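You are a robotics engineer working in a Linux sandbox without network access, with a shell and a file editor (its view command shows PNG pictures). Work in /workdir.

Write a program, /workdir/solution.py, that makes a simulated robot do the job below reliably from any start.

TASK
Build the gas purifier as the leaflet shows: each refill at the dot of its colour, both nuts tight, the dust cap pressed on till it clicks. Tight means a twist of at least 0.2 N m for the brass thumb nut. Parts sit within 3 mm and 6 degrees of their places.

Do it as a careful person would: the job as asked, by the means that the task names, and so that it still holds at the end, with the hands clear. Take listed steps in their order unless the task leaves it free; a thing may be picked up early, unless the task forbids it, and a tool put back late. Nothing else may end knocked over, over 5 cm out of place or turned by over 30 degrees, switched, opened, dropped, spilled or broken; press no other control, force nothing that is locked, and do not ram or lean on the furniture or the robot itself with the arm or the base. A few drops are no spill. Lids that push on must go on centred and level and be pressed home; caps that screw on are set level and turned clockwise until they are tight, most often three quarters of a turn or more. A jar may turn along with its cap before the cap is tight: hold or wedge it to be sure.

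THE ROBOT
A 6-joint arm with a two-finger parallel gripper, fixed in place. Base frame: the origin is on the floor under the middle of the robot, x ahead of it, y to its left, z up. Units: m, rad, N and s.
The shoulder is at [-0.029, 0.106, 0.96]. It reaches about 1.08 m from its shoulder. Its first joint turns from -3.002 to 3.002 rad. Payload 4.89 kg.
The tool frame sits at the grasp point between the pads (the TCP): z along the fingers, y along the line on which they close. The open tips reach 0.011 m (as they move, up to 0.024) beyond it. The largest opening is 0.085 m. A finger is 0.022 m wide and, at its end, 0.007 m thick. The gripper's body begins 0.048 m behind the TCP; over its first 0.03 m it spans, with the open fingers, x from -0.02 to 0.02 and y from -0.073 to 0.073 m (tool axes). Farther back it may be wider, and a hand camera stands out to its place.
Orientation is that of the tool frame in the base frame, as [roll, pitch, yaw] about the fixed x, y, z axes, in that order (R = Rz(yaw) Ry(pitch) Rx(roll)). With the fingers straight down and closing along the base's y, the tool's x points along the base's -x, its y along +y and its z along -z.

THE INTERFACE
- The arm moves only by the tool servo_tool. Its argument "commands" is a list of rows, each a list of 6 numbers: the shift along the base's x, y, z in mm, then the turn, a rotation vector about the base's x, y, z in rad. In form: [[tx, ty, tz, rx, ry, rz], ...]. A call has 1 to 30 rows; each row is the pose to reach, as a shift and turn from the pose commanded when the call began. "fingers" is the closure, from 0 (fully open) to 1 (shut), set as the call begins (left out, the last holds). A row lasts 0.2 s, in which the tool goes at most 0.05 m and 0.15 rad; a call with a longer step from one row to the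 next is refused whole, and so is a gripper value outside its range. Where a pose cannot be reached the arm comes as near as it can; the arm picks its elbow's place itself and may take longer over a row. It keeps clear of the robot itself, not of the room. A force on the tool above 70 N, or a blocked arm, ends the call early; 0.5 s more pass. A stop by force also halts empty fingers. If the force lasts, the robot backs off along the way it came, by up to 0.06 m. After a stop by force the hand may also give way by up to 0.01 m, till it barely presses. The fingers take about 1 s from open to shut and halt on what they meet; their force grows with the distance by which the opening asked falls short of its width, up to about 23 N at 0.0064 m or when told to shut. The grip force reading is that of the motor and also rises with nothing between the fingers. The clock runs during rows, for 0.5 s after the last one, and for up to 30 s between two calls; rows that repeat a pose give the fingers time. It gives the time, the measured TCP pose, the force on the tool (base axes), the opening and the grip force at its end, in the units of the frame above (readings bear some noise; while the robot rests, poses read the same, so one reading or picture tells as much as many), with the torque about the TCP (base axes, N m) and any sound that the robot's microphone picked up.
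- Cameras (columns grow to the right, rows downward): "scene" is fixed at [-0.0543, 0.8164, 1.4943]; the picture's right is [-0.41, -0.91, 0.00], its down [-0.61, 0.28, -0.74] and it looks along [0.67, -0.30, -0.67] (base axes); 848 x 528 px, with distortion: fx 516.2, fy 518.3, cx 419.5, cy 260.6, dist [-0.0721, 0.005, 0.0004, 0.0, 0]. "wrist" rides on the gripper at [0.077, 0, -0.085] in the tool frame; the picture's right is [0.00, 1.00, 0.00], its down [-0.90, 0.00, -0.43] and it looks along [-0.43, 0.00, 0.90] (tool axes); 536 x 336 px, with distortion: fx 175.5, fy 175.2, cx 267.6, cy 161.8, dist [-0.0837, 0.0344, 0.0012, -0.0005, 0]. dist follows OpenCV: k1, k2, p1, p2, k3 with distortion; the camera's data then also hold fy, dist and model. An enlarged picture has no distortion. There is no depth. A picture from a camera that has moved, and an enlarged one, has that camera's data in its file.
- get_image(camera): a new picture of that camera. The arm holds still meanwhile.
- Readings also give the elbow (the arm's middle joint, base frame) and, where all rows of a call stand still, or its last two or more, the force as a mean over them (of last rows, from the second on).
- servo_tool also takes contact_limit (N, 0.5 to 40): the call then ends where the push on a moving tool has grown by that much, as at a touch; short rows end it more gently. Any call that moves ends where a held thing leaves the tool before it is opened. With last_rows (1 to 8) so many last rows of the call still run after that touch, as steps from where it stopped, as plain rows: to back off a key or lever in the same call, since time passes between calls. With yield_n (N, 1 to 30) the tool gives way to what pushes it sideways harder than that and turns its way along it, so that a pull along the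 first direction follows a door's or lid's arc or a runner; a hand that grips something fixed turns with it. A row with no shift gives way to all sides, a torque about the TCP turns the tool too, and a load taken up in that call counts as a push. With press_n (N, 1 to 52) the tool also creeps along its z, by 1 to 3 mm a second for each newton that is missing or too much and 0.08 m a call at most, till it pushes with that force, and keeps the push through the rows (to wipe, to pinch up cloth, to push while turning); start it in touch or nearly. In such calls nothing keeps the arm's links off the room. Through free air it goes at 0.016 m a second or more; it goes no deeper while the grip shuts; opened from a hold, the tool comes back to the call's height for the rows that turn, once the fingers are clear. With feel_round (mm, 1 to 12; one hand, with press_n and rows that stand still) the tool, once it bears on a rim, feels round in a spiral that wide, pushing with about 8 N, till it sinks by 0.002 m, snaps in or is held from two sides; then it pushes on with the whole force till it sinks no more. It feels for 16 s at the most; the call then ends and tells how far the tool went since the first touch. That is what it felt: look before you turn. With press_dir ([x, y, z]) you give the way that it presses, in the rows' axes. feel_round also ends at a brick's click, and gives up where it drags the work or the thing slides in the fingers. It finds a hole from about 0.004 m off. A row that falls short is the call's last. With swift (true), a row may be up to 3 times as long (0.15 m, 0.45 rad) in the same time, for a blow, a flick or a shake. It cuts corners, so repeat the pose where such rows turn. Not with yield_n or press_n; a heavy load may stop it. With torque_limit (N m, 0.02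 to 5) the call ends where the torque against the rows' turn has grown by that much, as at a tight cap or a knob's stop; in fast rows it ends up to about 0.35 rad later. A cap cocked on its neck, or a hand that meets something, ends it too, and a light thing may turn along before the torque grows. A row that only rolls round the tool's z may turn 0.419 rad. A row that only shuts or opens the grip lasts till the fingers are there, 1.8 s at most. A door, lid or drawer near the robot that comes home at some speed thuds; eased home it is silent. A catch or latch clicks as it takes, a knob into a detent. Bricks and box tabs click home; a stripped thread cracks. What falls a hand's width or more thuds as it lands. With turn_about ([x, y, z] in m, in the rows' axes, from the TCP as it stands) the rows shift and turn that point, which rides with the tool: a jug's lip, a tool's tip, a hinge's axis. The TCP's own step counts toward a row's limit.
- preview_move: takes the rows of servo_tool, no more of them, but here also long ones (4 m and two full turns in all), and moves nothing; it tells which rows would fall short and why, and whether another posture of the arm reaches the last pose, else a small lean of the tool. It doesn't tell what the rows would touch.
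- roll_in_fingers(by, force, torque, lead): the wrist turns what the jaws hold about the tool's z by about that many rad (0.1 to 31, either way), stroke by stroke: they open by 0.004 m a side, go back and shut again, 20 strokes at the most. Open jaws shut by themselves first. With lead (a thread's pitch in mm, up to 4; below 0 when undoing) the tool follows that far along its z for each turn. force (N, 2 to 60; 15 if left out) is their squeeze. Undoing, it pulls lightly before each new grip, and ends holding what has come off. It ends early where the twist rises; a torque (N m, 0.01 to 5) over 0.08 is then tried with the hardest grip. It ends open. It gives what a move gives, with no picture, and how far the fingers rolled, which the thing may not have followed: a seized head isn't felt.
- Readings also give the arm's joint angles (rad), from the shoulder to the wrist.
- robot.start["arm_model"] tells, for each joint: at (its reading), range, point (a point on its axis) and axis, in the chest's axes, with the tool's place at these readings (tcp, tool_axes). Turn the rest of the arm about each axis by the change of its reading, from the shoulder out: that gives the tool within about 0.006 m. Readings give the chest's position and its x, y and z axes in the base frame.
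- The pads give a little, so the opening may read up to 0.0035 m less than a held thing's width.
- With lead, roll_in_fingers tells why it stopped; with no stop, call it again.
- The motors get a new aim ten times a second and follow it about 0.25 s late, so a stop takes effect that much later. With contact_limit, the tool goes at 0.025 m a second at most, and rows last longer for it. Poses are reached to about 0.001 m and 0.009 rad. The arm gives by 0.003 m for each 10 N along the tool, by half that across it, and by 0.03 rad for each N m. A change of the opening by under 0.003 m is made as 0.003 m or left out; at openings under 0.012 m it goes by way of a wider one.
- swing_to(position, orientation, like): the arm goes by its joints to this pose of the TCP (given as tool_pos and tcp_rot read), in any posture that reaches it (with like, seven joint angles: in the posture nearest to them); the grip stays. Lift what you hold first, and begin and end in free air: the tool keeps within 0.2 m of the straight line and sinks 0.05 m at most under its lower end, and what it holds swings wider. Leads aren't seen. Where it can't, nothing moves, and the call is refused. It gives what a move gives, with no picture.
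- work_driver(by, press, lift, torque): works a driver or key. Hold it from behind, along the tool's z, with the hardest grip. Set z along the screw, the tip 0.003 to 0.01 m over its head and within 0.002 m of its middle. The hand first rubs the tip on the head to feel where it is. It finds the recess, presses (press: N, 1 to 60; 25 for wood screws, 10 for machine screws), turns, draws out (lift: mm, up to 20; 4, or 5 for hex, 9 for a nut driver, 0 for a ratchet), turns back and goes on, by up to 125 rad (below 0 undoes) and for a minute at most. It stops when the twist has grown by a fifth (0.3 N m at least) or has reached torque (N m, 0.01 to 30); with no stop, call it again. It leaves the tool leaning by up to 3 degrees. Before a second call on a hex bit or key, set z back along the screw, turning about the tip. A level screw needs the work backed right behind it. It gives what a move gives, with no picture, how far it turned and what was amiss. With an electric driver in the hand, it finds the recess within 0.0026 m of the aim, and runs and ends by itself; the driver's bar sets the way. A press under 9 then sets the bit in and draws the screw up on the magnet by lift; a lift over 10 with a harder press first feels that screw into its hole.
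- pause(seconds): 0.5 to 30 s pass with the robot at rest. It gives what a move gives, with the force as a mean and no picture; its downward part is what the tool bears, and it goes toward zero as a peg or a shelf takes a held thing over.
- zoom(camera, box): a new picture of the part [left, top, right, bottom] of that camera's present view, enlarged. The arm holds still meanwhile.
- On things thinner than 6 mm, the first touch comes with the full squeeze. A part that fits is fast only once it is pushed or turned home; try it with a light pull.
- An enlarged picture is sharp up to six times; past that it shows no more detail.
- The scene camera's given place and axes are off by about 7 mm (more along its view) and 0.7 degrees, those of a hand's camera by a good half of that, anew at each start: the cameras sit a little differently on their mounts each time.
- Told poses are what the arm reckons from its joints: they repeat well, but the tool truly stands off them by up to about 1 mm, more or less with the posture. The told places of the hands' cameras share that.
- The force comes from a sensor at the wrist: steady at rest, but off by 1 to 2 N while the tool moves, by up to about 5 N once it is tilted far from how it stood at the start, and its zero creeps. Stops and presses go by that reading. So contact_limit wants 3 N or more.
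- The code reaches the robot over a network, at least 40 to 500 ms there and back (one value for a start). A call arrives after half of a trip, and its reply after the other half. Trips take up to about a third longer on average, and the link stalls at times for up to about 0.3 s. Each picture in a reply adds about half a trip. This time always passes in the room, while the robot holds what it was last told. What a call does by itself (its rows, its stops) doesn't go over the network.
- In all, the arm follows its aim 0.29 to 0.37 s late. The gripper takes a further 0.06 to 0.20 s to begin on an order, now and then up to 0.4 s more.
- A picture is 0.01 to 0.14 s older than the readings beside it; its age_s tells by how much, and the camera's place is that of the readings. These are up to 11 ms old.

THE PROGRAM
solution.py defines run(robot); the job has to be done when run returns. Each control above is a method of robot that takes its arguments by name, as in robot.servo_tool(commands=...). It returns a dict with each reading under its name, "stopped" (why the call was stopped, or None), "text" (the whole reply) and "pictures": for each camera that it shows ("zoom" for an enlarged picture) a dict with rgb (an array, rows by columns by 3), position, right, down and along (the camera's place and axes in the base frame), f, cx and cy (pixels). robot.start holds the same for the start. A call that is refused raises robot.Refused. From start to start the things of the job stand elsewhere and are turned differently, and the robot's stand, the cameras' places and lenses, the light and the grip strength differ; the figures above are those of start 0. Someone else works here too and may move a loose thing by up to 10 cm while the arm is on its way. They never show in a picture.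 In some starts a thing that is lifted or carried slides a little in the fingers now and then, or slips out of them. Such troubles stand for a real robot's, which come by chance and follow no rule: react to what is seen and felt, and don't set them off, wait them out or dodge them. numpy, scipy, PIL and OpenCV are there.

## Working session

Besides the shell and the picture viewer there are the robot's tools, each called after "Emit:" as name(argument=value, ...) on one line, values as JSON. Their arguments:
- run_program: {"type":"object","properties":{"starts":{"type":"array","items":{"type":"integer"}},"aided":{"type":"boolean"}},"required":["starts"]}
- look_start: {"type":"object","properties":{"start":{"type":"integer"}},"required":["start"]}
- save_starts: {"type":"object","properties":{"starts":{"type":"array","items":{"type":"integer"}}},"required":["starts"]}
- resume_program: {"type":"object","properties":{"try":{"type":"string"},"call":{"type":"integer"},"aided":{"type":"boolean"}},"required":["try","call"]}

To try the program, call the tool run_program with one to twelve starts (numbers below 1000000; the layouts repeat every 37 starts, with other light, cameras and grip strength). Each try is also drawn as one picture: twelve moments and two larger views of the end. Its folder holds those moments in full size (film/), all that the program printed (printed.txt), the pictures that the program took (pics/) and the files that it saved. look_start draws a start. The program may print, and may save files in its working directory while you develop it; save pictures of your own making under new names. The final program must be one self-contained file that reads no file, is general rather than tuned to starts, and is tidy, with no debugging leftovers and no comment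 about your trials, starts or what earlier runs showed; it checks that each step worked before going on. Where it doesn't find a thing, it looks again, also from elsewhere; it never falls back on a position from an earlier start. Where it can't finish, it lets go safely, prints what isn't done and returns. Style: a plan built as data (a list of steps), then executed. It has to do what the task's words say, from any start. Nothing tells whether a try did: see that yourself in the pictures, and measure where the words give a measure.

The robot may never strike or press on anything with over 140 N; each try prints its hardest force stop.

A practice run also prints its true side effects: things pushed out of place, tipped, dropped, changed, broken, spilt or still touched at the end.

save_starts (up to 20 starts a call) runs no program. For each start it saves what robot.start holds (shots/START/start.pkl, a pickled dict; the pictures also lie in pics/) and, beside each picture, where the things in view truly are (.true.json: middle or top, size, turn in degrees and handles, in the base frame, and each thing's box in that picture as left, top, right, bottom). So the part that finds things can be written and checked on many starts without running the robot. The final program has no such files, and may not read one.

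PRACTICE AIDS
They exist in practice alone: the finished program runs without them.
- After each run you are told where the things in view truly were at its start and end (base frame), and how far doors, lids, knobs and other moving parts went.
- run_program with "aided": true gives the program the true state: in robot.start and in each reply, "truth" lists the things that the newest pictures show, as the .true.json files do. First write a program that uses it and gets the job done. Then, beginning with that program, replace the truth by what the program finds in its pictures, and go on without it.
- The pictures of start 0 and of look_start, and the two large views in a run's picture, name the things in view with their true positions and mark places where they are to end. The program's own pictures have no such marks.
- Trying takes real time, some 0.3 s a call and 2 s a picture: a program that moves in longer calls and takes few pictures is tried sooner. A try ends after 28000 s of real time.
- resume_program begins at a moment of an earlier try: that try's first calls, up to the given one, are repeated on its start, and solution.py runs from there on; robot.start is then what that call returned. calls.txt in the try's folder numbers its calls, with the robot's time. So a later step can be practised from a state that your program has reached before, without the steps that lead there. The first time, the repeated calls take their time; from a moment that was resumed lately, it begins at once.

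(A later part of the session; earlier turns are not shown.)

View /workdir/runs/053_start25/film.png

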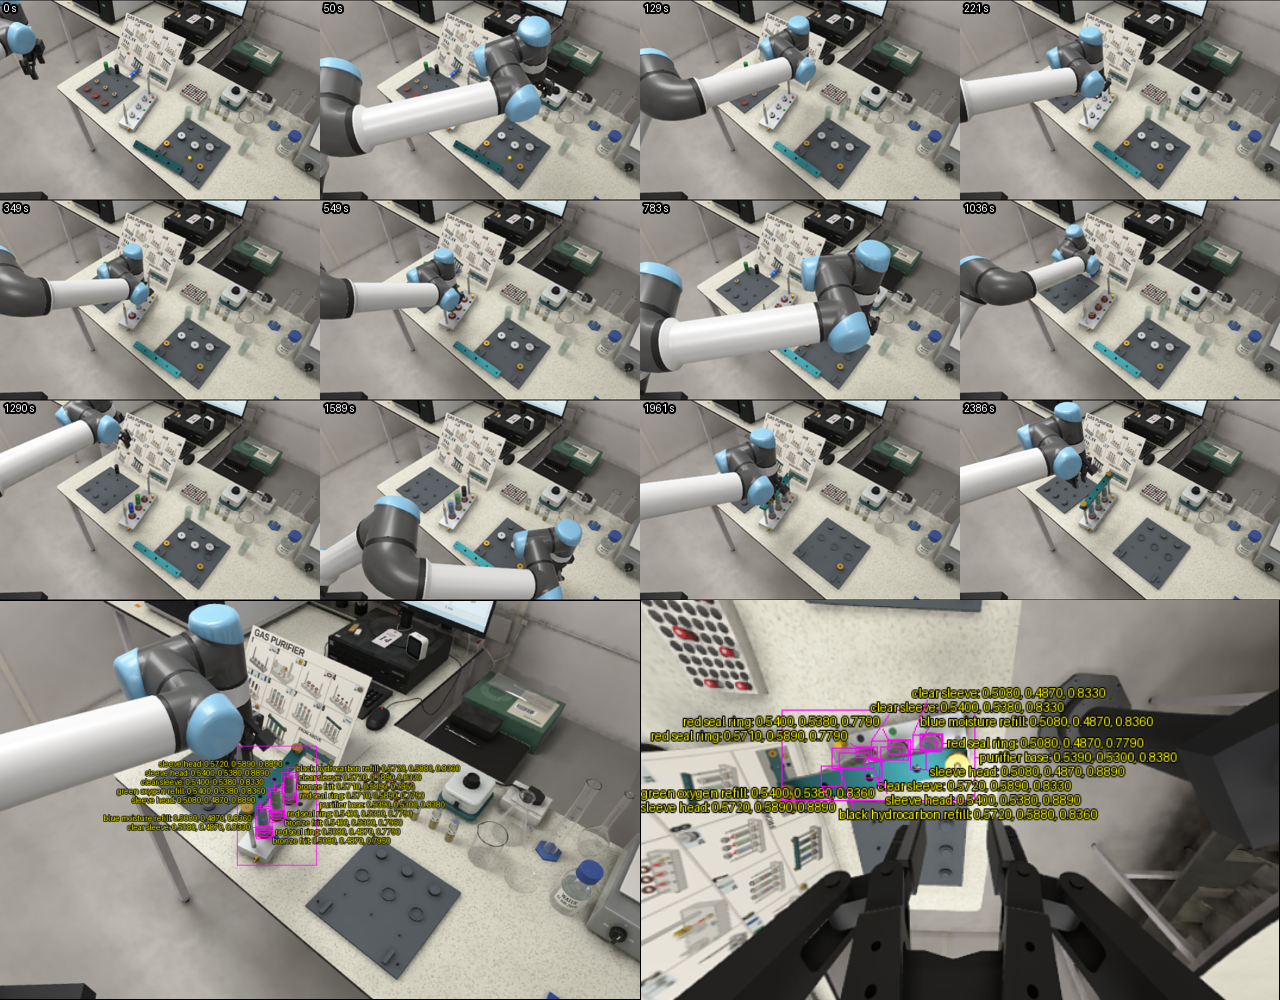

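```bash
cd /workdir; cat src/50_planning.py src/55_depth.py
```

```text
# ---------------------------------------------------------------------------------------------
# Choosing grips and ways
# ---------------------------------------------------------------------------------------------

FIELD_CORNER, FIELD_CELL = np.array([-87, -105, -222]) * MM, 3 * MM
PLAY = 5 * MM               # between each open finger and the part
AMPLE = 16 * MM             # more room than this is no better
FALL = 8 * MM               # a flat part may be let go so high, where the fingers reach below it
CARRY_HEIGHT = 0.19         # above the bench top


@lru_cache(None)
def hand_field(opening_mm):
    points = FIELD_CORNER + FIELD_CELL * np.moveaxis(np.indices((74, 71, 94)), 0, -1)
    return np.min([solid.distance(points) for solid in hand_solids(opening_mm)], 0).astype(np.float32)


def hand_distance(opening, points):
    """The distance of points in the tool frame from the hand; exact up to 0.03 m."""
    cells = (points.reshape(-1, 3) - FIELD_CORNER) / FIELD_CELL
    field_ = hand_field(2 * round(opening / MM / 2))
    return ndimage.map_coordinates(field_, cells.T, order=1, mode="nearest").reshape(points.shape[:-1])


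def open_width(kind):
    return (kind.hold.width + kind.hold.give) * MM + 2 * PLAY


def top_grip(kind, tilt=0, higher=0, along=0):
    """The tool's pose in the part's frame, coming from its top; in degrees and mm."""
    hold = kind.hold
    axes = turn(tilt * DEG * Y) @ axes_from(X, -Z)
    pinch = np.array([along, 0, hold.pinch + higher]) * MM
    return frame(pinch - (fingertip(hold.width * MM) - hold.bite * MM) * axes[:, 2], axes)


def side_grip(kind, tilt, pinch, bite):
    """The tool's pose in the part's frame, with the pads' leading corners past its axis by the bite."""
    axes = turn(tilt * DEG * Y) @ axes_from(X, -Z)
    inward = np.sign(axes[0, 2]) * X
    corner = np.array([11 * MM * np.sign(np.round(axes[:, 0] @ inward, 3)), 0, fingertip(kind.hold.width * MM)])
    return frame(pinch * Z + bite * inward - axes @ corner, axes)


def top_grips(kind):
    """Grips from the part's top, each with its cost."""
    if not kind.round:
        return [(top_grip(kind, 0, higher, along), higher + abs(along) / 8)
                for higher in (0, 2.5, 4.5, 6.5) for along in (0, 15, -15, 30, -30)]
    return [(top_grip(kind, tilt, higher * kind.hold.bite), (tilt / 12) ** 2 + 7 * higher)
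            for tilt in range(-kind.hold.tilt, kind.hold.tilt + 1, 5) for higher in (0, 0.6)]


def side_grips(kind, tilts):
    """Grips across the part's side, each with its cost; the first tilt is the best."""
    deepest, length = min(kind.hold.width / 2 - 2.5, 12) * MM, (kind.body[2] - kind.body[1]) * MM
    return [(side_grip(kind, side * tilt, kind.centre[2] + along * length, share * deepest),
             abs(tilt - tilts[0]) / 15 + 4 * abs(along) + 4 * (1 - share))
            for tilt in tilts for side in (-1, 1) for along in (0, 0.2, -0.2) for share in (1, 0.55)]


def diagonal_grips(kind):
    """Grips across a bar from its top edge to the far bottom one, for when it lies rolled; each with its cost."""
    return [(turned(top_grip(kind, along=along), turn(roll * DEG * X), kind.middle), abs(roll) / 4 + abs(along) / 8)
            for roll in (15, -15, 22, -22) for along in (0, 15, -15, 30, -30)]


def slant_grips(kind, tilts):
    """Grips on a short part in which the pads cover enough of its length, each with its cost; the first tilt is the best."""
    spine, tip, found = np.linspace(*kind.body[1:], 11)[:, None] * MM * Z, fingertip(kind.hold.width * MM), []
    for tilt, side, aside, bite in product(tilts, (-1, 1), (0, 4, -4, 8, -8), (0, 2, 4, 7)):
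        axes = turn(side * tilt * DEG * Y) @ axes_from(X, -Z)
        grip = frame(kind.centre - axes @ (aside * MM * X + (tip - bite * MM) * Z), axes)
        local = apply(inverse(grip), spine)
        covered = np.mean((np.abs(local[:, 0]) < 10 * MM) & (local[:, 2] < tip - 1.5 * MM))
        if covered > 0.4:
            found.append((grip, abs(tilt - tilts[0]) / 15 + 6 * (1 - covered) + abs(aside) / 8 + (7 - bite) / 7))
    return found


def spins(kind, pose):
    """The poses that look the same as this one."""
    ends = [pose]
    if kind.either_end:
        ends.append(pose @ frame(kind.height * Z, turn(np.pi * X)))
    if not kind.round:
        return [end @ frame(axes=turn(angle * Z)) for end in ends for angle in (0, np.pi)]
    steep = abs(pose[2, 2]) > 0.85
    first = 0 if steep else bearing(pose[2, :3])
    angles = range(0, 360, 10) if steep else [side + roll for side in (0, 180) for roll in (0, 12, -12, 24, -24)]
    return [end @ frame(axes=turn((first + angle * DEG) * Z)) for end in ends for angle in angles]


def takes(part):
    """The poses from which grips on the part are reckoned. A leaning ring counts as flat, and is taken where it is level."""
    if part.kind is not RING:
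        return spins(part.kind, part.pose)
    flat = frame(np.r_[part.middle[:2], part.corners[:, 2].min()])
    return [pose for pose in spins(RING, flat) if part.upright and abs(pose[:3, 1] @ part.pose[:3, 2]) < 0.13]


@dataclass
class Carry:
    """One grip on a part, from where it is taken to where it is let go."""
    taken: np.ndarray
    grip: np.ndarray
    left: np.ndarray


class Bench:
    """What stands on the bench, and which poses and ways that leaves free."""

    def __init__(self, linkage, top):
        self.linkage, self.top = linkage, top
        self.things = []
        self.failed = []        # the tool's poses in grips that have failed
        self.clutter = self.boards = self.holders = self.bare = np.zeros((0, 3))

    def add(self, thing):
        """Takes the thing in, and with it the points that were seen on it."""
        def apart(points, gap):
            return points[thing.kind.distance(apply(inverse(thing.pose), points)) > gap]

        self.things.append(thing)
        self.clutter, self.boards = apart(self.clutter, 13 * MM), apart(self.boards, 0)

    def add_holder(self, part):
        """Takes in the holder under a part that stands on a board."""
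        foot = np.r_[part.middle[:2], part.corners[:, 2].min()]
        if abs(part.pose[2, 2]) > np.cos(5 * DEG) and foot[2] > self.top + BOARD / 2:
            self.holders = np.concatenate([self.holders, *(foot + solid.skin(5 * MM) for solid in part.kind.holder)])

    def forget(self, thing):
        self.things = [other for other in self.things if other is not thing]

    def obstacles(self, but=None):
        skins = [apply(thing.pose, thing.kind.skin) for thing in self.things if thing is not but]
        return KDTree(np.concatenate([self.clutter, self.boards, self.holders, *skins]))

    def loose(self, kind):
        return [thing for thing in self.things if thing.kind is kind and not thing.built_in]

    def put_first(self, part):
        self.things.sort(key=lambda thing: thing is not part)

    def put_last(self, part):
        self.things.sort(key=lambda thing: thing is part)

    def free_places(self, part, tilt=0):
        """Poses of the part, tilted so far, on a few roomy bare spots within easy reach and away from the edge."""
        kind, obstacles, spots, found = part.kind, self.obstacles(part), self.bare, []
        sides = ConvexHull(spots[:, :2]).equations

        def inland(points):
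            return -(points[:, :2] @ sides[:, :2].T + sides[:, 2]).max(1)

        gaps = KDTree(obstacles.data[obstacles.data[:, 2] > self.top + 1.5 * BOARD, :2]).query(spots[:, :2])[0]
        costs = (np.maximum(0.1 - gaps, 0) + 0.08 * norm(spots - part.middle) + np.maximum(0.06 - inland(spots), 0) / 2
                 + np.maximum(np.abs(norm((spots - self.linkage.root)[:, :2]) - 0.65) - 0.15, 0))
        for spot in spots[np.argsort(costs)]:
            if len(found) < 5 and all(norm(spot - other) > 0.07 for other in found):
                found.append(spot)
        yaws = range(-60, 61, 20) if tilt else range(0, 360, 20)        # a lying part's top points to the robot
        rows = np.array([(*spot[:2], FALL * (kind.short or not kind.round), bearing(self.linkage.root - spot) + yaw * DEG, tilt * DEG)
                         for spot in found for yaw in yaws])
        poses = [frame(centre - axes @ kind.centre, axes) for centre, axes in zip(*resting_poses(kind, rows, self.top))]
        poses = [pose for pose in poses if inland(apply(pose, kind.corners)).min() > -30 * MM
                 and obstacles.query(apply(pose, kind.skin), distance_upper_bound=6 * MM)[0].min() == np.inf]
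        return [same for pose in poses for same in spins(kind, pose)] if tilt else poses

    def way_round(self, part):
        """A carry that stands the part upright on a bare spot or, failing that, lays it down there."""
        kind, across = part.kind, slant_grips if part.kind.short else side_grips
        if kind is RING or not kind.round:
            grips = top_grips(kind) + ([] if kind.round else diagonal_grips(kind))
            return self.best_carry(part, grips, self.free_places(part))
        return (self.best_carry(part, top_grips(kind) + across(kind, (45, 35, 55, 25, 62)), self.free_places(part))
                or self.best_carry(part, across(kind, (90, 75, 105, 60, 120, 45, 135)), self.free_places(part, 90)))

    def best_shove(self, part):
        """The shut hand's pose behind a short part, and the push that takes the part to a level and roomy spot."""
        kind, obstacles, skin = part.kind, self.obstacles(part), apply(part.pose, part.kind.skin)
        radius, low, best, limit = (kind.body[0] + 3) * MM, skin[:, 2].min(), None, np.inf
        plan = KDTree(obstacles.data[:, :2])
        for angle, length in product(range(0, 360, 15), (0.02, 0.035, 0.055)):
            way = heading(angle * DEG)
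            if not part.upright and abs(way @ unit(part.pose[:3, 2] * [1, 1, 0])) < 0.7:     # it would roll
                continue
            ahead = part.middle + (length + radius * (not part.upright)) * way
            beneath = obstacles.data[plan.query_ball_point(ahead[:2], radius), 2]
            floor = beneath.max(initial=self.top - 1 * MM) + 1 * MM
            filled = min(len(beneath) * (5 * MM) ** 2 / (np.pi * radius ** 2), 1)
            if floor > low + 3 * MM:
                continue
            room = max(self.room(frame(np.r_[ahead[:2], floor + 1 * MM], turn(yaw * DEG * Z)) @ top_grip(kind),
                                 open_width(kind), obstacles) for yaw in range(0, 360, 30))
            if room < 3 * MM:
                continue
            depth = skin @ way - (skin @ way).min()
            tips = part.middle + ((skin @ way).min() - part.middle @ way - 16 * MM) * way
            tips[2] = skin[depth < 6 * MM, 2].mean() - 1 * MM + fingertip(0)
            for yaw in 90, -90, 0, 180:
                tool, stroke = frame(tips, axes_from(heading((angle + yaw) * DEG), -Z)), (length + 7 * MM) * way
                cost = 10 * (1 - room / AMPLE) ** 2 + 80 * filled * (1 - filled) + 60 * length + (yaw % 180 == 0)
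                for share in 0, 0.5, 1:
                    if cost < limit:
                        cost += self.strain(shifted(tool, share * stroke), 0, obstacles, 0.12) / 3
                if cost < limit:
                    best, limit = (tool, stroke), cost
        log("shove", limit)
        return best

    def room(self, tool, opening, obstacles, beneath=0.3 * MM):
        """The room that hand and arm have in this pose; what lies farther beneath the hand is no matter."""
        hand, posture = apply(tool, hand_corners(round(opening / MM))), self.linkage.solve(tool)
        low, high = hand.min(0) - [AMPLE, AMPLE, beneath], hand.max(0) + AMPLE
        if low[2] < self.top or not posture:
            return -1.0
        near = obstacles.data[obstacles.data[:, 2] > low[2]]
        near = near[((near > low) & (near < high)).all(1)]
        arm = obstacles.query(posture[2], distance_upper_bound=LINK_RADIUS + AMPLE)[0]
        return min(hand_distance(opening, apply(inverse(tool), near)).min(initial=AMPLE),
                   np.minimum(arm, posture[2][:, 2] - self.top).min() - LINK_RADIUS)

    def strain(self, tool, opening, obstacles, rise, limit=np.inf):
        """How cramped it is to come to this pose and to leave it, along the fingers and upward."""
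        ups = np.linspace(0, rise, int(rise / (22 * MM)) + 2)[:0:-1]
        way = [tool @ frame(-back * MM * Z) for back in (0, 15, 33, 52)]
        way += [shifted(start, up * Z) for start in [tool] + way[-1:] * int(tool[2, 2] > -0.99) for up in ups]
        worst = 0
        for pose in way:
            room = self.room(pose, opening, obstacles)
            worst = max(worst, 10 * (1 - room / AMPLE) ** 2)
            if room < 1.5 * MM or worst >= limit:
                return np.inf
        return worst

    def easiest(self, part, poses, grip, obstacles, limit=np.inf, liking=lambda tool: 0):
        """Of these poses of the part in that grip, the least awkward and its cost, if that is under the limit."""
        options = [(0.1 * posture[1] ** 2 + 30 * tool[2, 1] ** 2 + liking(tool), pose) for pose in poses
                   if (tool := pose @ grip)[2, 2] < -0.45 and (posture := self.linkage.solve(tool))
                   and abs(posture[1]) < self.linkage.roll_limit - 0.2]
        best = None, np.inf
        for cost, pose in sorted(options, key=lambda pair: pair[0]):
            if cost < limit:
                rise = self.top + CARRY_HEIGHT - apply(pose, part.kind.corners)[:, 2].min()
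                cost += self.strain(pose @ grip, open_width(part.kind), obstacles, rise, limit - cost)
            if cost < limit:
                best, limit = (pose, cost), cost
        return best

    def failures(self, point):
        """The grips that have failed about that point."""
        return [tool for tool in self.failed if norm((tool[:3, 3] - point)[:2]) < 25 * MM]

    def wariness(self, tool):
        """The cost of a grip that is much like one that has failed."""
        return sum(6 * (tool[:3, 1] @ other[:3, 1]) ** 8 for other in self.failures(tool[:3, 3]))

    def best_carry(self, part, grips, places, liking=lambda tool: 0):
        """The least awkward of the grips with which the part can be taken and left at one of the places."""
        obstacles, best, limit = self.obstacles(part), None, np.inf
        for grip, cost in sorted(grips, key=lambda pair: pair[1]):
            if cost >= limit:
                break
            if hand_distance(open_width(part.kind), apply(inverse(grip), part.kind.skin)).min() < 2 * MM:
                continue
            taken, taking = self.easiest(part, takes(part), grip, obstacles, limit - cost, self.wariness)
            if taken is not None:
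                left, leaving = self.easiest(part, places, grip, obstacles, limit - cost - taking, liking)
                if left is not None:
                    best, limit = Carry(taken, grip, left), cost + taking + leaving
                    best.cost = limit
        return best

    def route(self, start, end, opening, load=None, grip=None):
        """Waypoints up, across and down, as low as leaves room; the load rides in the grip."""
        obstacles = self.obstacles(load)

        def lifted(tool, height):
            points = apply(tool, hand_corners(round(opening / MM)))
            if load:
                points = np.concatenate([points, apply(tool @ inverse(grip), load.kind.corners)])
            return shifted(tool, max(self.top + height - points[:, 2].min(), 0) * Z)

        def room(tool):
            gaps = load.kind.distance(apply(grip @ inverse(tool), obstacles.data)) if load else [1]
            return min(self.room(tool, opening, obstacles, 10 * MM), np.min(gaps))

        tight = [(0, None)]
        for height in CARRY_HEIGHT + np.array([0, 0.04, 0.08, 0.13, -0.04]):
            a, b = lifted(start, height), lifted(end, height)
            middle = self.linkage.blend(a, b)[0](0.5)
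            outward = unit((middle[:3, 3] - self.linkage.root) * [1, 1, 0])
            for way in [a, b], *([a, shifted(middle, by * outward), b] for by in (-0.08, -0.18, 0.12)):
                tight.append((min(map(room, self.linkage.rows(way, 25 * MM, 0.2))), way))
                if tight[-1][0] > 10 * MM:
                    return way + [end]
        way = max(tight, key=lambda pair: pair[0])[1]
        if way is None:
            raise Trouble("there is no free way for the arm")
        return way + [end]


# ---------------------------------------------------------------------------------------------
# The lie of the bench: what stands about, and where it is bare
# ---------------------------------------------------------------------------------------------

STEREO_RANGE = 176          # pixels
BOARD = 8 * MM              # the thickness of the dark boards


class Chart:
    """A level grid of cells, about the origin of a frame on the bench top."""

    def __init__(self, pose, half, cell=2.5 * MM):
        self.size = (2 * np.array(half) / cell).astype(int)
        self.cell, self.pose = cell, pose @ frame([-half[0], -half[1], 0])

    def point(self, row, column, height=0.0):
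        return apply(self.pose, np.stack([column * self.cell, row * self.cell, height + 0 * row], -1))

    def layers(self, views, image_of, height):
        """Each view's image as it falls on the grid at that height, and where it does."""
        found = []
        for view in views:
            origin, across, down = apply(inverse(view.pose), self.point(*np.array([(0, 0, 1), (0, 1, 0)]), height))
            lens = np.array([[view.f, 0, view.centre[0]], [0, view.f, view.centre[1]], [0, 0, 1]])
            warp = lens @ np.stack([across - origin, down - origin, origin], 1)
            found.append([cv2.warpPerspective(image, warp, tuple(self.size), flags=cv2.WARP_INVERSE_MAP | 1)
                          for image in (image_of(view), view.clear.astype(np.float32))])
        return np.array(found).swapaxes(0, 1)

    def agreed(self, views, image_of, height):
        """What the views agree on at that height: their mean, less half their scatter."""
        values, shown = self.layers(views, image_of, height)
        count = shown.sum(0)
        mean = (values * shown).sum(0) / np.maximum(count, 1)
        scatter = np.sqrt(((values - mean) ** 2 * shown).sum(0) / np.maximum(count, 1))
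        return (mean - 0.5 * scatter) * (count > min(len(views), 2) - 0.1)


def fine_detail(view):
    bright = np.exp(view.colours[0])
    return bright - cv2.GaussianBlur(bright, (0, 0), 4)


def stereo(left, right):
    """Points on the patterned surfaces that two views from side by side agree on."""
    baseline = right.eye - left.eye
    axes = axes_from(baseline, unit(cross(baseline, left.pose[:3, 1])))
    column, row = np.meshgrid(np.arange(left.size[0] + STEREO_RANGE), np.arange(left.size[1]))
    flat = (np.stack([column - STEREO_RANGE, row], -1) - left.centre) / left.f
    rays = np.concatenate([flat, np.ones_like(flat[..., :1])], -1) @ axes.T
    details, shown = [], []
    for view in left, right:
        pixels = view.project(view.eye + rays)
        shown.append(view.shows(pixels))
        details.append(pick_pixels(fine_detail(view), pixels) * shown[-1])
    matcher = cv2.StereoSGBM_create(16, STEREO_RANGE - 16, 7, 400, 3200, 1, 63, 15, 60, 1)
    shift = matcher.compute(*(np.clip(128 + 500 * detail, 0, 255).astype(np.uint8) for detail in details)) / 16
    patterned = cv2.blur(np.abs(cv2.Sobel(details[0], -1, 1, 0)), (7, 7)) > 0.05
    good = (shift > 16) & patterned & shown[0] & shown[1][row, np.maximum(column - shift, 0).astype(int)]
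    return left.eye + rays[good] * (left.f * norm(baseline) / shift[good])[:, None]


def find_clutter(views, zone):
    """Points on all that stands up from the bench, where two pairs in a row of views agree."""
    cell, corner, shape = 6 * MM, np.array([-0.72, -0.3, 16 * MM]), (240, 130, 46)
    filled, backed = np.zeros(shape, bool), np.zeros(shape, np.uint8)
    for left, right in zip(views, views[1:]):
        cells = np.floor((apply(inverse(zone), stereo(left, right)) - corner) / cell).astype(int)
        counts = np.zeros(shape, np.uint16)
        np.add.at(counts, tuple(cells[((cells >= 0) & (cells < shape)).all(1)].T), 1)
        filled |= counts > 2
        backed += ndimage.binary_dilation(counts > 2)
    labels = ndimage.label(filled & (backed > 1), np.ones((3, 3, 3)))[0]
    solid = (labels > 0) & (np.bincount(labels.ravel())[labels] >= 8)
    return apply(zone, corner + (np.argwhere(solid) + 0.5) * cell)


def find_boards(views, chart):
    """Points on the tops of the dark boards."""
    dark = chart.agreed(views, lambda view: ramp(view.colours[0], -0.45, -0.6), BOARD) > 0.6
    rows, columns = np.nonzero(ndimage.binary_opening(dark, iterations=3)[::2, ::2])
    return chart.point(2 * rows, 2 * columns, BOARD - 1 * MM)


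def find_bare(views, chart):
    """Points on the bench top around which the views show nothing but its speckle."""
    details, shown = chart.layers(views, fine_detail, 0)
    lights = chart.layers(views, lambda view: view.colours[0], 0)[0]
    bare = np.zeros(details.shape[1:], bool)
    for k in range(len(views) - 1):
        a, b = details[k:k + 2]
        ab, aa, bb = (cv2.GaussianBlur(product, (0, 0), 3) for product in (a * b, a * a, b * b))
        bare |= ((ab > 0.25 * (aa + bb)) & (aa < 0.05 ** 2) & (shown[k:k + 2].min(0) > 0.9)
                 & (lights[k:k + 2].min(0) > -0.45))
    width = ndimage.distance_transform_edt(np.pad(ndimage.binary_closing(bare, iterations=3), 1))[1:-1, 1:-1]
    rows, columns = np.nonzero(width[::4, ::4] * chart.cell > 35 * MM)
    return chart.point(4 * rows, 4 * columns)
```

```bash
cd /workdir; cat src/60_finding.py src/62_search.py src/65_scout.py
```

```text
# ---------------------------------------------------------------------------------------------
# Finding things in pictures
# ---------------------------------------------------------------------------------------------

def blobs(view, rule):
    """The middles of the patches of a tint."""
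    _, _, sizes, middles = cv2.connectedComponentsWithStats((view.tint(rule) > 0.4).astype(np.uint8))
    return middles[1:][sizes[1:, cv2.CC_STAT_AREA] >= 10]


def dots_shown(view, pose):
    """How plainly the view shows each of the base's three dots, from 0 to 1."""
    rings = np.stack([circle(np.zeros(3), radius * MM, 12)[0] for radius in (3.5, 10.5)])
    pixels = view.project(apply(pose, DOTS[:, None, None] + rings))
    images = view.tint(BLUE), view.tint(GREEN), -view.colours[0] / 0.7
    steps = [np.subtract(*np.median(pick_pixels(image, dot), 1)) for image, dot in zip(images, pixels)]
    return np.clip(steps, 0, 1) * view.shows(pixels[:, 0]).all(1)


def sight_base(view):
    """The base's pose by its row of dots, whose spacing tells how far off they are; None if not in view."""
    best, found = 0.4, None
    for blue in view.rays(blobs(view, BLUE)):
        for green in view.rays(blobs(view, GREEN)):
            if max(blue[2], green[2]) > -0.2:
                continue
            step = green / -green[2] - blue / -blue[2]
            drop = norm(DOTS[1] - DOTS[0]) / (norm(step) + 1e-9)
            pose = frame(view.eye + drop * green / -green[2] - DOTS[1], axes_from(step, Z))
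            if 0.6 < pose[2, 3] < 0.9 and dots_shown(view, pose).min() > best:
                best, found = dots_shown(view, pose).min(), pose
    return found


def outline(kind, centres, axes, eye):
    """Points a little inside and a little outside the tinted body's outline, for many poses at once."""
    radius, half = kind.body[0] * MM, (kind.body[2] - kind.body[1]) / 2 * MM
    sight = unit(centres - eye)
    side = unit(cross(axes, sight) + 1e-6)
    along = cross(sight, side)
    angle = np.linspace(0, 2 * np.pi, 14, False) + np.pi / 14
    rungs = np.linspace(-0.8, 0.8, int(half / (9 * MM)))
    cos = np.r_[np.cos(angle), 0 * rungs, 0 * rungs][:, None]
    sin = np.r_[np.sin(angle), np.ones_like(rungs), -np.ones_like(rungs)][:, None]
    ends = np.r_[np.sign(np.cos(angle)), rungs, rungs][:, None]
    squash = np.abs((axes * sight).sum(1))[:, None, None] * kind.round
    spine = centres[:, None] + half * ends * axes[:, None]
    border = spine + radius * (squash * cos * along[:, None] + sin * side[:, None])
    outward = unit(cos * along[:, None] + squash * sin * side[:, None] + (cos == 0) * sin * side[:, None])
    inside = [border - 2.5 * MM * outward]
    if kind is not RING:
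        inside.append(0.5 * inside[0] + 0.5 * (0.3 * centres[:, None] + 0.7 * spine))
    return np.concatenate(inside, 1), border + 3 * MM * outward - kind.skirt * MM * (ends == -1) * axes[:, None]


def contrast(kind, views, centres, axes):
    """By how much the tint inside the outline exceeds that around it, as a mean over the views."""
    total, count = np.zeros(len(centres)), np.zeros(len(centres))
    for view in views:
        means, weight = [], 1
        for points in outline(kind, centres, axes, view.eye):
            pixels = view.project(points)
            shown = view.shows(pixels)
            means.append((pick_pixels(view.tint(kind.tint), pixels) * shown).sum(1) / (shown.sum(1) + 1e-6))
            weight = weight * ramp(shown.mean(1), 0.3, 0.9)
        total, count = total + weight * (means[0] - means[1]), count + weight
    return total / np.maximum(count, 1.2 if len(views) > 1 else 0.6)


def resting_poses(kind, values, top):
    """Centres and axes for rows of (x, y, height of the lowest point, heading, tilt)."""
    axes = Rotation.from_euler("yz", values[:, [4, 3]]).as_matrix()
    sunk = (axes[:, 2] @ (kind.corners - kind.centre).T).min(1)
    return np.c_[values[:, :2], top + values[:, 2] - sunk], axes


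def climb(kind, views, start, spread, top, highest):
    """Hill climbing on the contrast, by random tries that gather where the best ones lay."""
    chance, mean, shape = np.random.default_rng(0), np.array(start, float), np.diag(spread)
    for _ in range(3 * np.count_nonzero(spread) - 3):
        tries = mean + chance.normal(size=(70, len(shape))) @ shape
        tries[:, 2] = np.clip(tries[:, 2], 0, highest)
        centres, axes = resting_poses(kind, tries, top)
        scores = contrast(kind, views, centres, axes @ kind.axis)
        best = np.argsort(-scores)[:10]
        shape = np.r_[0.55 * shape, 0.27 * (tries[best] - mean)]
        mean = tries[best].mean(0)
    centres, axes = resting_poses(kind, mean[None], top)
    return scores[best].mean(), frame(centres[0] - axes[0] @ kind.centre, axes[0])


def end_for_end(kind, pose):
    return turned(pose, turn(np.pi * pose[:3, 1]), apply(pose, kind.centre))


def guesses(kind, views, seed, top, highest, standing):
    """Poses near the seed that explain the tint: (contrast, pose, whether it rests flat)."""
    reach = 0.2 * min(kind.extent, 60 * MM) + 2 * MM

    def search(tilt, leeway, ceiling, headings):
        starts = np.array([(*(seed + along * MM * heading(yaw * DEG))[:2], ceiling / 2, yaw * DEG, tilt * DEG)
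                           for yaw in headings for along in ([0] if kind.round else range(-100, 101, 10))])
        centres, axes = resting_poses(kind, starts, top)
        start = starts[np.argmax(contrast(kind, views, centres, axes @ kind.axis))]
        swivel = 0 if len(headings) == 1 else 0.2 if kind.round else 0.06
        spread = (reach, reach, ceiling / 3, swivel, leeway)
        return *climb(kind, views, start, spread, top, ceiling), not leeway

    around, low = range(0, 360, 15), highest - 6 * MM
    if not kind.round:
        return [search(0, 0.02, highest, range(0, 180, 5))] if standing else []
    if standing:
        return [search(0, 0, highest, [0])]
    found = [search(90, 0, low, around), search(60 if kind.height > 0.05 else 25, 0.3, low, around)]
    for score, pose, flat in found[:]:
        over = end_for_end(kind, pose)
        if not kind.either_end and apply(over, kind.corners)[:, 2].min() > top - 4 * MM:
            found.append((score, over, flat))
    return found


def seeds(kind, views, chart, known, highest):
    """Points apart from the known things where the views agree on a patch of the kind's tint, the plainest first."""
    radius = kind.body[0] * MM
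    heights = np.arange(min(radius, kind.centre[2]), kind.centre[2] + highest, 12 * MM)
    maps = []
    for height in heights:
        agreed = chart.agreed(views, lambda view: view.tint(kind.tint), height)
        width = (radius if kind.round else 3 * radius) / chart.cell
        maps.append(cv2.GaussianBlur(agreed, (0, 0), 0.7 * width) - cv2.GaussianBlur(agreed, (0, 0), 1.6 * width))
    best, level = np.max(maps, 0), np.argmax(maps, 0)
    rows, columns = np.nonzero((best == ndimage.maximum_filter(best, int(2 * width) + 1)) & (best > 0.03))
    order = np.argsort(-best[rows, columns])
    return [seed for seed in chart.point(rows, columns, heights[level[rows, columns]])[order]
            if all(thing.kind.distance(apply(inverse(thing.pose), seed)) > 3 * MM for thing in known)]


def hunches(kind, views, chart, known, highest=18 * MM):
    return [Thing(kind, frame(seed - kind.centre)) for seed in seeds(kind, views, chart, known, highest)]


def sharpen(thing, views, others, flat, shift=3 * MM, lift=3 * MM, tilt=0.08):
    """Fits a thing's edges; returns the share of them that is borne out. Flat things keep their tilt."""
    if not thing.kind.round:
        turns, axes = (tilt / 4, tilt / 4, 0.04), thing.pose[:3, :3]
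    elif flat:
        turns, axes = (0, 0, tilt * (abs(thing.pose[2, 2]) < 0.5)), np.eye(3)
    else:
        turns, axes = (tilt, tilt, 0), thing.pose[:3, :3]
    freedom = Freedom(thing, (shift, shift, lift, *turns), thing.middle, turn_axes=axes)
    return fit(views, [thing], [freedom], 2.5 * MM, others)


def overlap(a, b):
    """Whether the core of b lies partly within a."""
    core = b.kind.middle + (0.35 if b.kind.short else 0.7) * (b.kind.skin - b.kind.middle)
    return a.kind.distance(apply(inverse(a.pose) @ b.pose, core)).min() < 0


def rate(thing, views):
    kind = thing.kind
    return contrast(kind, views, apply(thing.pose, kind.centre)[None], (thing.pose[:3, :3] @ kind.axis)[None])[0]


def identify(kind, views, seed, known, top, highest):
    """The likeliest thing of the kind near the seed, and how sure it is: contrast and edges, up to 1 each."""
    best, least = (0.0, None), 0.25
    for standing in True, False:
        options = guesses(kind, views, seed, top, highest, standing) if best[0] < 1.6 else []
        least = max([least, *(option[0] - 0.2 for option in options)])
        for score, pose, flat in options:
            if score >= least:
                thing = Thing(kind, pose)
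                share = [sharpen(thing, views, known, flat) for _ in range(1 if flat else 3)][-1]
                sunk = max(top - thing.corners[:, 2].min() - 2 * MM, 0)
                sureness = rate(thing, views) + share - 0.15 * (kind.round and not flat) - 30 * sunk
                thing.note = (round(score, 2), round(share, 2), flat)
                best = max(best, (sureness, thing), key=lambda pair: pair[0])
    return best


def tumbled(thing, views, known):
    """A short thing in the pose that its edges fit best, of all in which it may have come to rest, and how sure that is."""
    kind, centre = thing.kind, apply(thing.pose, thing.kind.centre)

    def refined(pose, turns):
        trial = Thing(kind, pose)
        freedom = Freedom(trial, (3 * MM,) * 3 + (turns, turns, 0), centre, turn_axes=pose[:3, :3])
        return fit(views, [trial], [freedom], 3.5 * MM, known) + rate(trial, views) / 2 + 0.05 * (not turns), trial.pose

    slants = [turn(yaw * DEG * Z) @ turn(tilt * DEG * Y) for tilt, step in ((0, 360), (20, 60), (42, 36), (65, 30), (90, 24))
              for yaw in range(0, 180 if tilt == 90 else 360, step)]
    poses = [frame(centre - axes @ kind.centre, axes) for axes in slants]
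    level, tries = refined(poses[0], 0), [refined(thing.pose, 0.1)]
    if level[0] < max(tries[0][0], 1.15):
        tries += [refined(pose, 0.2) for pose in poses]
        for count in 6, 2:
            tries = [refined(pose, 0.1) for _, pose in sorted(tries, key=lambda pair: -pair[0])[:count]]
    sureness, pose = max(level, *tries, key=lambda pair: pair[0])
    best = Thing(kind, right_way_up(kind, pose, views, known) if kind.telltales else pose)
    return min(sureness, 1.5 * (sureness - rate(best, views) / 2)), best        # tint alone proves nothing


def refitted(thing, views, known):
    """The same for a long thing, which may lie the other way round or farther along, or be rolled on an edge."""
    kind, pose = thing.kind, thing.pose
    if kind.clear or kind.round and pose[2, 2] > np.cos(1 * DEG):
        return 1.0, thing
    if kind.round:
        starts = [shifted(end, slide * MM * pose[:3, 2])
                  for slide in range(-9, 10, 3) for end in (pose, end_for_end(kind, pose))]
    else:
        starts = [turned(pose, turn(roll * DEG * pose[:3, 0]), thing.middle) for roll in (-35, -18, 0, 18, 35)]

    def refined(start):
        trial = Thing(kind, start)
        shares = [sharpen(trial, views, known, False, tilt=0.1 if kind.round else 0.3) for _ in range(3)]
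        return shares[-1] + rate(trial, views) / 2, trial

    return max(map(refined, starts), key=lambda pair: pair[0])


def right_way_up(kind, pose, views, known):
    """The pose, or the same turned end for end, whichever the telltale edges speak for."""
    marked = replace(kind, drawn=[], marks=kind.telltales)

    def evidence(trial):
        found = [edges for view in views if (edges := find_edges(view, Thing(marked, trial), 1 * MM, known))]
        return 5 * trial[2, 2] + sum(np.sum(edges.weights * (np.abs(edges.misses()) < 2) - 0.35) for edges in found)

    over = end_for_end(kind, pose)
    log("ends", evidence(pose), evidence(over))
    return max(pose, over, key=evidence)


def find_parts(kind, count, views, chart, known, highest=18 * MM):
    """Things of the kind that are none of the known ones, the surest first, with how sure they are."""
    found = []
    for seed in seeds(kind, views, chart, known, highest)[:count + 4]:
        near = [view for view in views if view.shows(view.project(seed))]
        sureness, thing = identify(kind, near, seed, known, chart.pose[2, 3], highest)
        if sureness > 0.7 and not any(overlap(other, thing) for other in known):
            rivals = [pair for pair in found if overlap(pair[1], thing)]
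            if all(sureness > pair[0] for pair in rivals):
                found = [pair for pair in found if pair not in rivals] + [(sureness, thing)]
        if sum(pair[0] > 1.3 for pair in found) >= count:
            break
    return sorted(found, key=lambda pair: -pair[0])


# ---------------------------------------------------------------------------------------------
# Looking over the bench
# ---------------------------------------------------------------------------------------------

STOCK = ((BAR, 1), (RING, 3), (CAP, 1), (NUT, 2), (FRIT, 3), *((kind, 1) for kind in REFILLS), (HEAD, 3), (SLEEVE, 3))
SWEEP_HEIGHT, LOOK_HEIGHT = 0.42, 0.30
NEAR, FAR = 25 * MM, 130 * MM       # how far around its last place a thing is sought


def padded(points, by):
    return np.concatenate([points + by * step for step in (X, -X, Y, -Y)])


class Scout:
    """Finds the base and the parts, and takes the arm about among them."""

    def __init__(self, robot):
        self.robot, self.arm = robot, Arm(robot)
        self.wrist, self.scene = Camera(self.arm, "wrist"), Camera(self.arm, "scene")
        self.bench = self.base = None
        self.hunches = []                   # where parts that the last sweep has missed may be
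        self.load = self.grip = None        # the part in the fingers, and the tool's pose in its frame

    def go(self, *way, **options):
        stopped = self.arm.move(*way, **options)
        if stopped:
            raise Trouble(stopped)

    def travel(self, tool, opening=None):
        self.go(*self.bench.route(self.arm.tool, tool, max(self.arm.opening, opening or 0), self.load, self.grip),
                opening=opening)

    def zone(self, point):
        """A frame at the point whose y leads away from the robot."""
        return frame(point, axes_from(cross(point - self.arm.linkage.root, Z), Z))

    def station(self, zone, eye, tilt):
        """The tool's pose with its camera at a place in the zone, on the robot's side."""
        return self.wrist.tool_for(apply(zone, eye), bearing(-zone[:3, 1]), tilt)

    def rise_to(self, tool):
        """Goes to a pose high over the bench, and never lower on the way than it is."""
        self.go(shifted(self.arm.tool, max(tool[2, 3] - self.arm.tool[2, 3], 0) * Z), tool, rest=2)

    def sightings(self):
        """Pictures in which to seek the base: the scene camera's, then the hand's from along the bench."""
        tiles = [np.array([x, y]) for y in (0.5, 0.75, 0.25) for x in (0.5, 0.25, 0.75)]
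        yield self.scene.crop(tiles[0], 1)
        for tile in tiles:
            yield self.scene.crop(tile, 0.5)
        root = self.arm.linkage.root
        ahead = bearing(apply(self.scene.mount, Z) - root)
        for aside in (0, 25, -25, 50, -50):
            zone = self.zone(root + 0.7 * heading(ahead + aside * DEG))
            self.rise_to(self.station(zone, (0, -0.08, 0.22), 0))
            for tile in tiles[0], tiles[6]:
                view = self.wrist.crop(tile, 0.5)
                self.wrist.balance(view.rgb)
                yield view

    def calibrate(self, base):
        """Finds how the hand's camera sits and just where the base stands; tells whether five views agree on it."""
        self.base, self.wrist.pose, dot = base, np.eye(4), apply(base.pose, DOTS[1])
        home = bearing(self.arm.linkage.root - dot)
        tools = [frame(dot + 0.24 * Z, axes_from(heading(home + side * DEG), -Z)) for side in (110, 0, -110)]
        for side, lean in (home - 60 * DEG, 40 * DEG), (home + 40 * DEG, -2 * DEG):
            eye = dot + 0.36 * (np.sin(lean) * heading(side) + np.cos(lean) * Z)
            tools.append(self.wrist.tool_for(eye, side, lean - 25 * DEG))
        self.rise_to(tools[0])
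        view = self.wrist.shoot(padded(apply(base.pose, DOTS), 0.09))
        self.wrist.balance(view.rgb)
        pose = sight_base(view)
        log("first", pose is not None, view=view)
        base.pose = base.pose if pose is None else pose
        views = []
        for tool in tools:
            self.go(tool, rest=2)
            views.append(self.wrist.shoot(padded(apply(base.pose, DOTS), 25 * MM)))
            log("calview", view=views[-1])
        seen = [(view, view.project(apply(pose, DOTS[:2])))
                for view, pose in zip(views, map(sight_base, views)) if pose is not None]
        if len(seen) < 2:
            return False

        def freedoms():
            return [Freedom(self.wrist, (0.005,) * 3 + (0.01,) * 3, np.zeros(3)),
                    Freedom(base, (0.02, 0.02, 0.02, 0, 0, 0.1), base.middle)]

        solve(lambda: np.concatenate([(view.project(apply(base.pose, DOTS[:2])) - at).ravel() for view, at in seen]),
              freedoms(), np.zeros(10), lambda miss: 1 / (1 + (miss / 5) ** 2), 6)
        share = fit(views, [base], freedoms(), 1.5 * MM)
        log("cal", share, base.pose[2, 3] / MM, self.wrist.pose[:3, 3] / MM, turn_vector(self.wrist.pose[:3, :3]) / MM, view=views[0], things=[base])
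        return share > 0.7

    def spot(self, kind, count, views, chart, highest=18 * MM):
        """Up to so many unmapped parts of the kind on the chart or, where some are missing, on the base's plate."""
        found = find_parts(kind, count, views, chart, self.bench.things, highest)[:count]
        if len(found) < count:
            plate = Chart(self.base.pose @ frame(np.array([0, ROW, PLATE - 1]) * MM), (0.15, 0.07))
            found += find_parts(kind, count - len(found), views, plate, self.bench.things + [part for _, part in found])
        log("spot", kind.name, [(round(s, 2), np.round(t.middle / MM), round(np.arccos(np.clip(t.pose[2, 2], -1, 1)) / DEG)) for s, t in found])
        return [part for _, part in found[:count]]

    def sweep(self, highest=18 * MM):
        """Looks along the bench in two rows, and maps what stands on it and all the loose parts."""
        bench, near, far = self.bench, [], []
        zone = self.zone(np.r_[self.base.middle[:2], bench.top])
        self.rise_to(self.station(zone, (-0.4, -0.16, SWEEP_HEIGHT), 0))
        for along in np.linspace(-0.4, 0.4, 5):
            self.go(self.station(zone, (along, -0.16, SWEEP_HEIGHT), 0))
            near.append(self.wrist.crop(np.array([0.5, 0.31]), 0.6))
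            log("near", view=near[-1])
        for along in np.linspace(0.44, -0.44, 9):
            self.go(self.station(zone, (along, -0.06, SWEEP_HEIGHT), 18 * DEG))
            far.append(self.wrist.crop(np.array([0.5, 0.38]), 0.55))
            log("far", view=far[-1])
        views, chart = near + far, Chart(zone, (0.62, 0.33))
        self.wrist.balance(*(view.rgb for view in views))
        bench.clutter, bench.boards, bench.bare = find_clutter(far, zone), find_boards(views, chart), find_bare(views, chart)
        fixed, bench.things = [thing for thing in bench.things if thing.built_in], []
        for thing in fixed:
            bench.add(thing)
        for kind, count in STOCK:
            count -= sum(thing.kind is kind for thing in fixed)
            for part in self.spot(kind, count, views, chart, highest) if count else []:
                bench.add(part)
        self.hunches = [hunch for kind, count in STOCK if sum(thing.kind is kind for thing in bench.things) < count
                        for hunch in hunches(kind, views, chart, bench.things, highest)[:3]]
        bench.things.sort(key=lambda thing: (not thing.upright, norm(thing.middle - bench.linkage.root)))

    def survey(self):
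        for view in self.sightings():
            pose = sight_base(view)
            log("sight", pose is not None, view=view)
            if pose is not None and self.calibrate(Thing(BASE, pose, built_in=True)):
                self.bench = Bench(self.arm.linkage, self.base.pose[2, 3] - 1 * MM)
                self.bench.add(self.base)
                return self.sweep()
        raise Trouble("the base is nowhere to be seen")

    def see_base(self, margin=15 * MM):
        """Takes up where the base stands now, with all that is built on it; tells whether its dots were seen."""
        before = self.base.pose
        view = self.wrist.shoot(padded(apply(before, DOTS), margin))
        if self.load:
            self.load.pose = self.arm.tool @ inverse(self.grip)
        for pose in before, sight_base(view):
            if pose is None:
                continue
            ray = view.eye - apply(pose, DOTS[1])
            base = Thing(BASE, shifted(pose, ray * (before[2, 3] - pose[2, 3]) / ray[2]))
            freedom = Freedom(base, (3 * MM, 3 * MM, 0.5 * MM, 0, 0, 0.03), base.middle)
            share = fit([view], [base], [freedom], 2.5 * MM, [t for t in self.bench.things if t is not self.base])
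            log("base", share, dots_shown(view, base.pose), (inverse(before) @ base.pose)[:3, 3] / MM, bearing((inverse(before) @ base.pose)[:3, 0]) / MM, view=view, things=[base])
            if share > 0.6 and np.median(dots_shown(view, base.pose)) > 0.4:
                for thing in self.bench.things:
                    if thing.built_in:
                        thing.pose = base.pose @ inverse(before) @ thing.pose
                self.base.pose = base.pose
                return True
        return False

    def follow_base(self):
        """Makes sure of the base; where it is not seen from here, looks from higher up and from other sides."""
        if self.see_base():
            return
        dot = apply(self.base.pose, DOTS[1])
        past_bar = 0.16 if self.load and self.load.kind is BAR else 0
        for aside in (0, 50, -50, 110, -110):
            side = bearing(-self.base.pose[:3, 1]) + aside * DEG
            eye = dot + 0.44 * Z + 0.1 * heading(side) + past_bar * heading(side - np.copysign(np.pi / 2, aside))
            tool = self.wrist.tool_for(eye, side, 0)
            if self.bench.room(tool, self.arm.opening, self.bench.obstacles(self.load), AMPLE) >= AMPLE:
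                self.travel(tool)
                if self.see_base(FAR) and self.see_base():
                    return
        raise Trouble("the base is not to be seen")

    def look_round(self, points):
        """Three pictures of the points, from well apart."""
        middle, views, obstacles = points.mean(0), [], self.bench.obstacles()
        zone = self.zone(np.r_[middle[:2], self.bench.top])
        first = np.sign(apply(inverse(zone), self.arm.tool[:3, 3])[0]) or 1
        for aside, back in (0.11 * first, 0.02), (0, 0.17), (-0.11 * first, 0.02):
            height = max(LOOK_HEIGHT, middle[2] - self.bench.top + 0.2)
            tools = (self.station(zone, (aside, -back - more, height + up),
                                  max(np.arctan((back + more) / (height + up)) - 12 * DEG, 0))
                     for up in (0, 0.08) for more in (0, 0.05, -0.05, 0.1, -0.1, 0.15, 0.2))
            tool = next((t for t in tools if self.bench.room(t, FULL_OPENING, obstacles, AMPLE) >= AMPLE), None)
            if tool is not None:
                self.travel(tool, FULL_OPENING)
                views.append(self.wrist.shoot(points))
                log("round", view=views[-1])
        return views

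    def leads(self, part, margin):
        """Strikes the part from the map and looks around its place; returns the pictures and what in them may be it."""
        kind, bench, radius = part.kind, self.bench, part.kind.extent + margin
        views = self.look_round(padded(part.corners, margin))
        bench.forget(part)
        if len(views) < 2:
            return views, []
        low = part.corners[:, 2].min()
        floor = low - 9 * MM if margin == NEAR and low > bench.top + 20 * MM else bench.top
        chart = Chart(frame(np.r_[part.middle[:2], floor]), (radius, radius))
        found = self.spot(kind, 1, views, chart)
        if kind.short:      # its tint may be faint
            found += [part] * (margin == NEAR) + hunches(kind, views, chart, bench.things + found)[:2]
        return views, found

    def seek(self, part):
        """The part as it is now seen near its place on the map, which it replaces; or None."""
        views, leads = self.leads(part, NEAR)
        best, least = None, 0.7 if part.kind.short else 0.5
        for lead in leads:
            sureness, thing = (tumbled if part.kind.short else refitted)(lead, views, self.bench.things)
            log("tumbled", sureness, thing.middle / MM)
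            if sureness > least and not any(overlap(other, thing) for other in self.bench.things):
                best, least = thing, sureness
            if least > 0.85:
                break
        if best:
            log("seek", part.kind.name, least, (best.middle - part.middle) / MM, (best.corners[:, 2].min() - self.bench.top) / MM, np.arccos(np.clip(best.pose[2, 2], -1, 1)) / DEG, view=views[1], things=[best])
            self.bench.add(best)
            self.bench.put_first(best)
        log("seek", part.kind.name, "not found", only=not best)
        return best

    def locate(self, kind, doubts):
        """A loose part of the kind, freshly seen from close by. The more doubts, the wider the first look."""
        for highest in (18 * MM, 36 * MM, None):
            for known in self.bench.loose(kind) + [t for t in self.hunches if t.kind is kind] if doubts < 2 else []:
                part = None if doubts else self.seek(known)
                for lead in [] if part else self.leads(known, FAR)[1]:
                    part = part or self.seek(lead)
                if part:
                    return part
            if highest:
                self.sweep(36 * MM if doubts > 2 else highest)
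                doubts = 0
        raise Trouble(f"no loose {kind.name} is to be seen")
```

```bash
cd /workdir; ls runs/053_start25 | head -40; sed -n 1,200p off.py | grep -n -A14 'def load_ck'; cat src/dev_ckpt.py; cat v/mapview.py | head -40
```

```text
calls.txt
ck00_call42.bin
ck01_call67.bin
ck02_call124.bin
ck03_call179.bin
ck04_call236.bin
ck05_call262.bin
ck06_call337.bin
ck07_call411.bin
ck08_call524.bin
ck09_call551.bin
ck10_call628.bin
ck11_call656.bin
ck12_call701.bin
ck13_call746.bin
ck14_call772.bin
ck15_call844.bin
ck16_call873.bin
ck17_call901.bin
ck18_call939.bin
ck19_call977.bin
ck20_call984.bin
film
film.png
log.pkl
log.txt
pics
printed.txt
solution.py
54:def load_ck(run,k):
55-    import base64
56-    g=globals(); 
57-    if 'restore' not in g:
58-        g.setdefault('log',lambda *a,**k:None); exec(open('/workdir/src/dev_ckpt.py').read(),g)
59-    f=glob.glob(f'/workdir/runs/{run}/ck{k:02d}_*')[0]
60-    class R0: Refused=Exception
61-    return restore(R0(),base64.b64encode(open(f,'rb').read()))[0]


import base64, zlib, copy, io
CALLS=[0]
class Counted:
    def __init__(s,robot,start): s._r=robot; s.start=start; s.Refused=robot.Refused
    def __getattr__(s,n):
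        f=getattr(s._r,n)
        def g(**k):
            r=f(**k); CALLS[0]+=1; return r
        return g
KINDS={k.name:k for k in [*[v for v in list(globals().values()) if isinstance(v,Kind)],*REFILLS,RING]}
class P(pickle.Pickler):
    def persistent_id(s,o): return ('kind',o.name) if isinstance(o,Kind) else None
class U(pickle.Unpickler):
    def persistent_load(s,p): return KINDS[p[1]]
def pack(B,extra):
    st=dict(B.robot.start); st['pictures']={k:dict(v,rgb=v['rgb'].shape) for k,v in st['pictures'].items()}; st.pop('truth',None)
    b=B.bench; ids={id(t):i for i,t in enumerate(b.things)}
    D=dict(start=st,cam=B.wrist.pose,white=B.wrist.white,top=b.top,things=[(t.kind,dict((k,v) for k,v in t.__dict__.items() if k!='kind')) for t in b.things],base=ids[id(B.base)],
           maps=[m.astype(np.float32) for m in (b.clutter,b.boards,b.bare)],reply={k:v for k,v in B.arm.reply.items() if k not in('pictures','truth')},calls=CALLS[0],extra=extra)
    f=io.BytesIO(); P(f).dump(D); return zlib.compress(f.getvalue())
def checkpoint(B,k):
    open('ck%02d_call%d.bin'%(k,CALLS[0]),'wb').write(pack(B,k))
def restore(robot,blob):
    D=U(io.BytesIO(zlib.decompress(base64.b64decode(blob)))).load(); st=D['start']
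    for v in st['pictures'].values(): v['rgb']=np.full(v['rgb'],128,np.uint8)
    B=Builder(Counted(robot,st)); B.wrist.pose,B.wrist.white=D['cam'],D['white']; B.arm.read(D['reply']); CALLS[0]=D['calls']
    b=B.bench=Bench(B.arm.linkage,D['top']); b.clutter,b.boards,b.bare=[m.astype(float) for m in D['maps']]
    for kind,d in D['things']:
        t=Thing(kind,d['pose']); t.__dict__.update(d); b.things.append(t)
    B.base=b.things[D['base']]
    return B,D['extra']
STATE=None; ONLY=None
exec(open('/workdir/off.py').read())
log=lambda *a,**k:None
exec(open('/workdir/src/dev_ckpt.py').read())
LUT=cv2.applyColorMap(np.arange(256,dtype=np.uint8)[None],cv2.COLORMAP_JET)[0].tolist()
def topview(b,centre,half=.2,px=480):
    im=np.full((px,px,3),255,np.uint8); out=unit((centre-b.linkage.root)*[1,1,0]); zone=frame(np.r_[centre[:2],b.top],axes_from(cross(out,Z),Z))
    def put(pts,col=None,r=1):
        L=apply(inverse(zone),pts); L=L[np.argsort(L[:,2])]
        for p in L:
            c=col or LUT[int(np.clip(p[2]/.25*255,0,255))]
            cv2.circle(im,(int(px/2+p[0]/half*px/2),int(px/2-p[1]/half*px/2)),r,c,-1)
    put(b.bare,(200,255,200),3); put(b.boards,(180,180,180),2); put(b.clutter,None,2)
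    for t in b.things: put(apply(t.pose,t.kind.skin),(0,0,0) if 'refill' not in t.kind.name else (200,0,200))
    return im
if __name__=='__main__':
  ims=[]
  for a in sys.argv[1:]:
    n,run,name=a.split(':'); b=U(open('maps/%02d.pkl'%int(n),'rb')).load(); t=[t for t in b.things if t.kind.name.startswith(name)][-1]
    R=Run('%s_start%s'%(run,n)); vs=R.views('near','far'); v=min(vs,key=lambda v:norm(v.project(t.middle)-v.size/2))
    ims+=[topview(b,t.middle),patch(v,[t]+[x for x in b.things if x is not t and x.kind is not BASE],.3,480)]
  mont(ims,4,'v/a.png')
```

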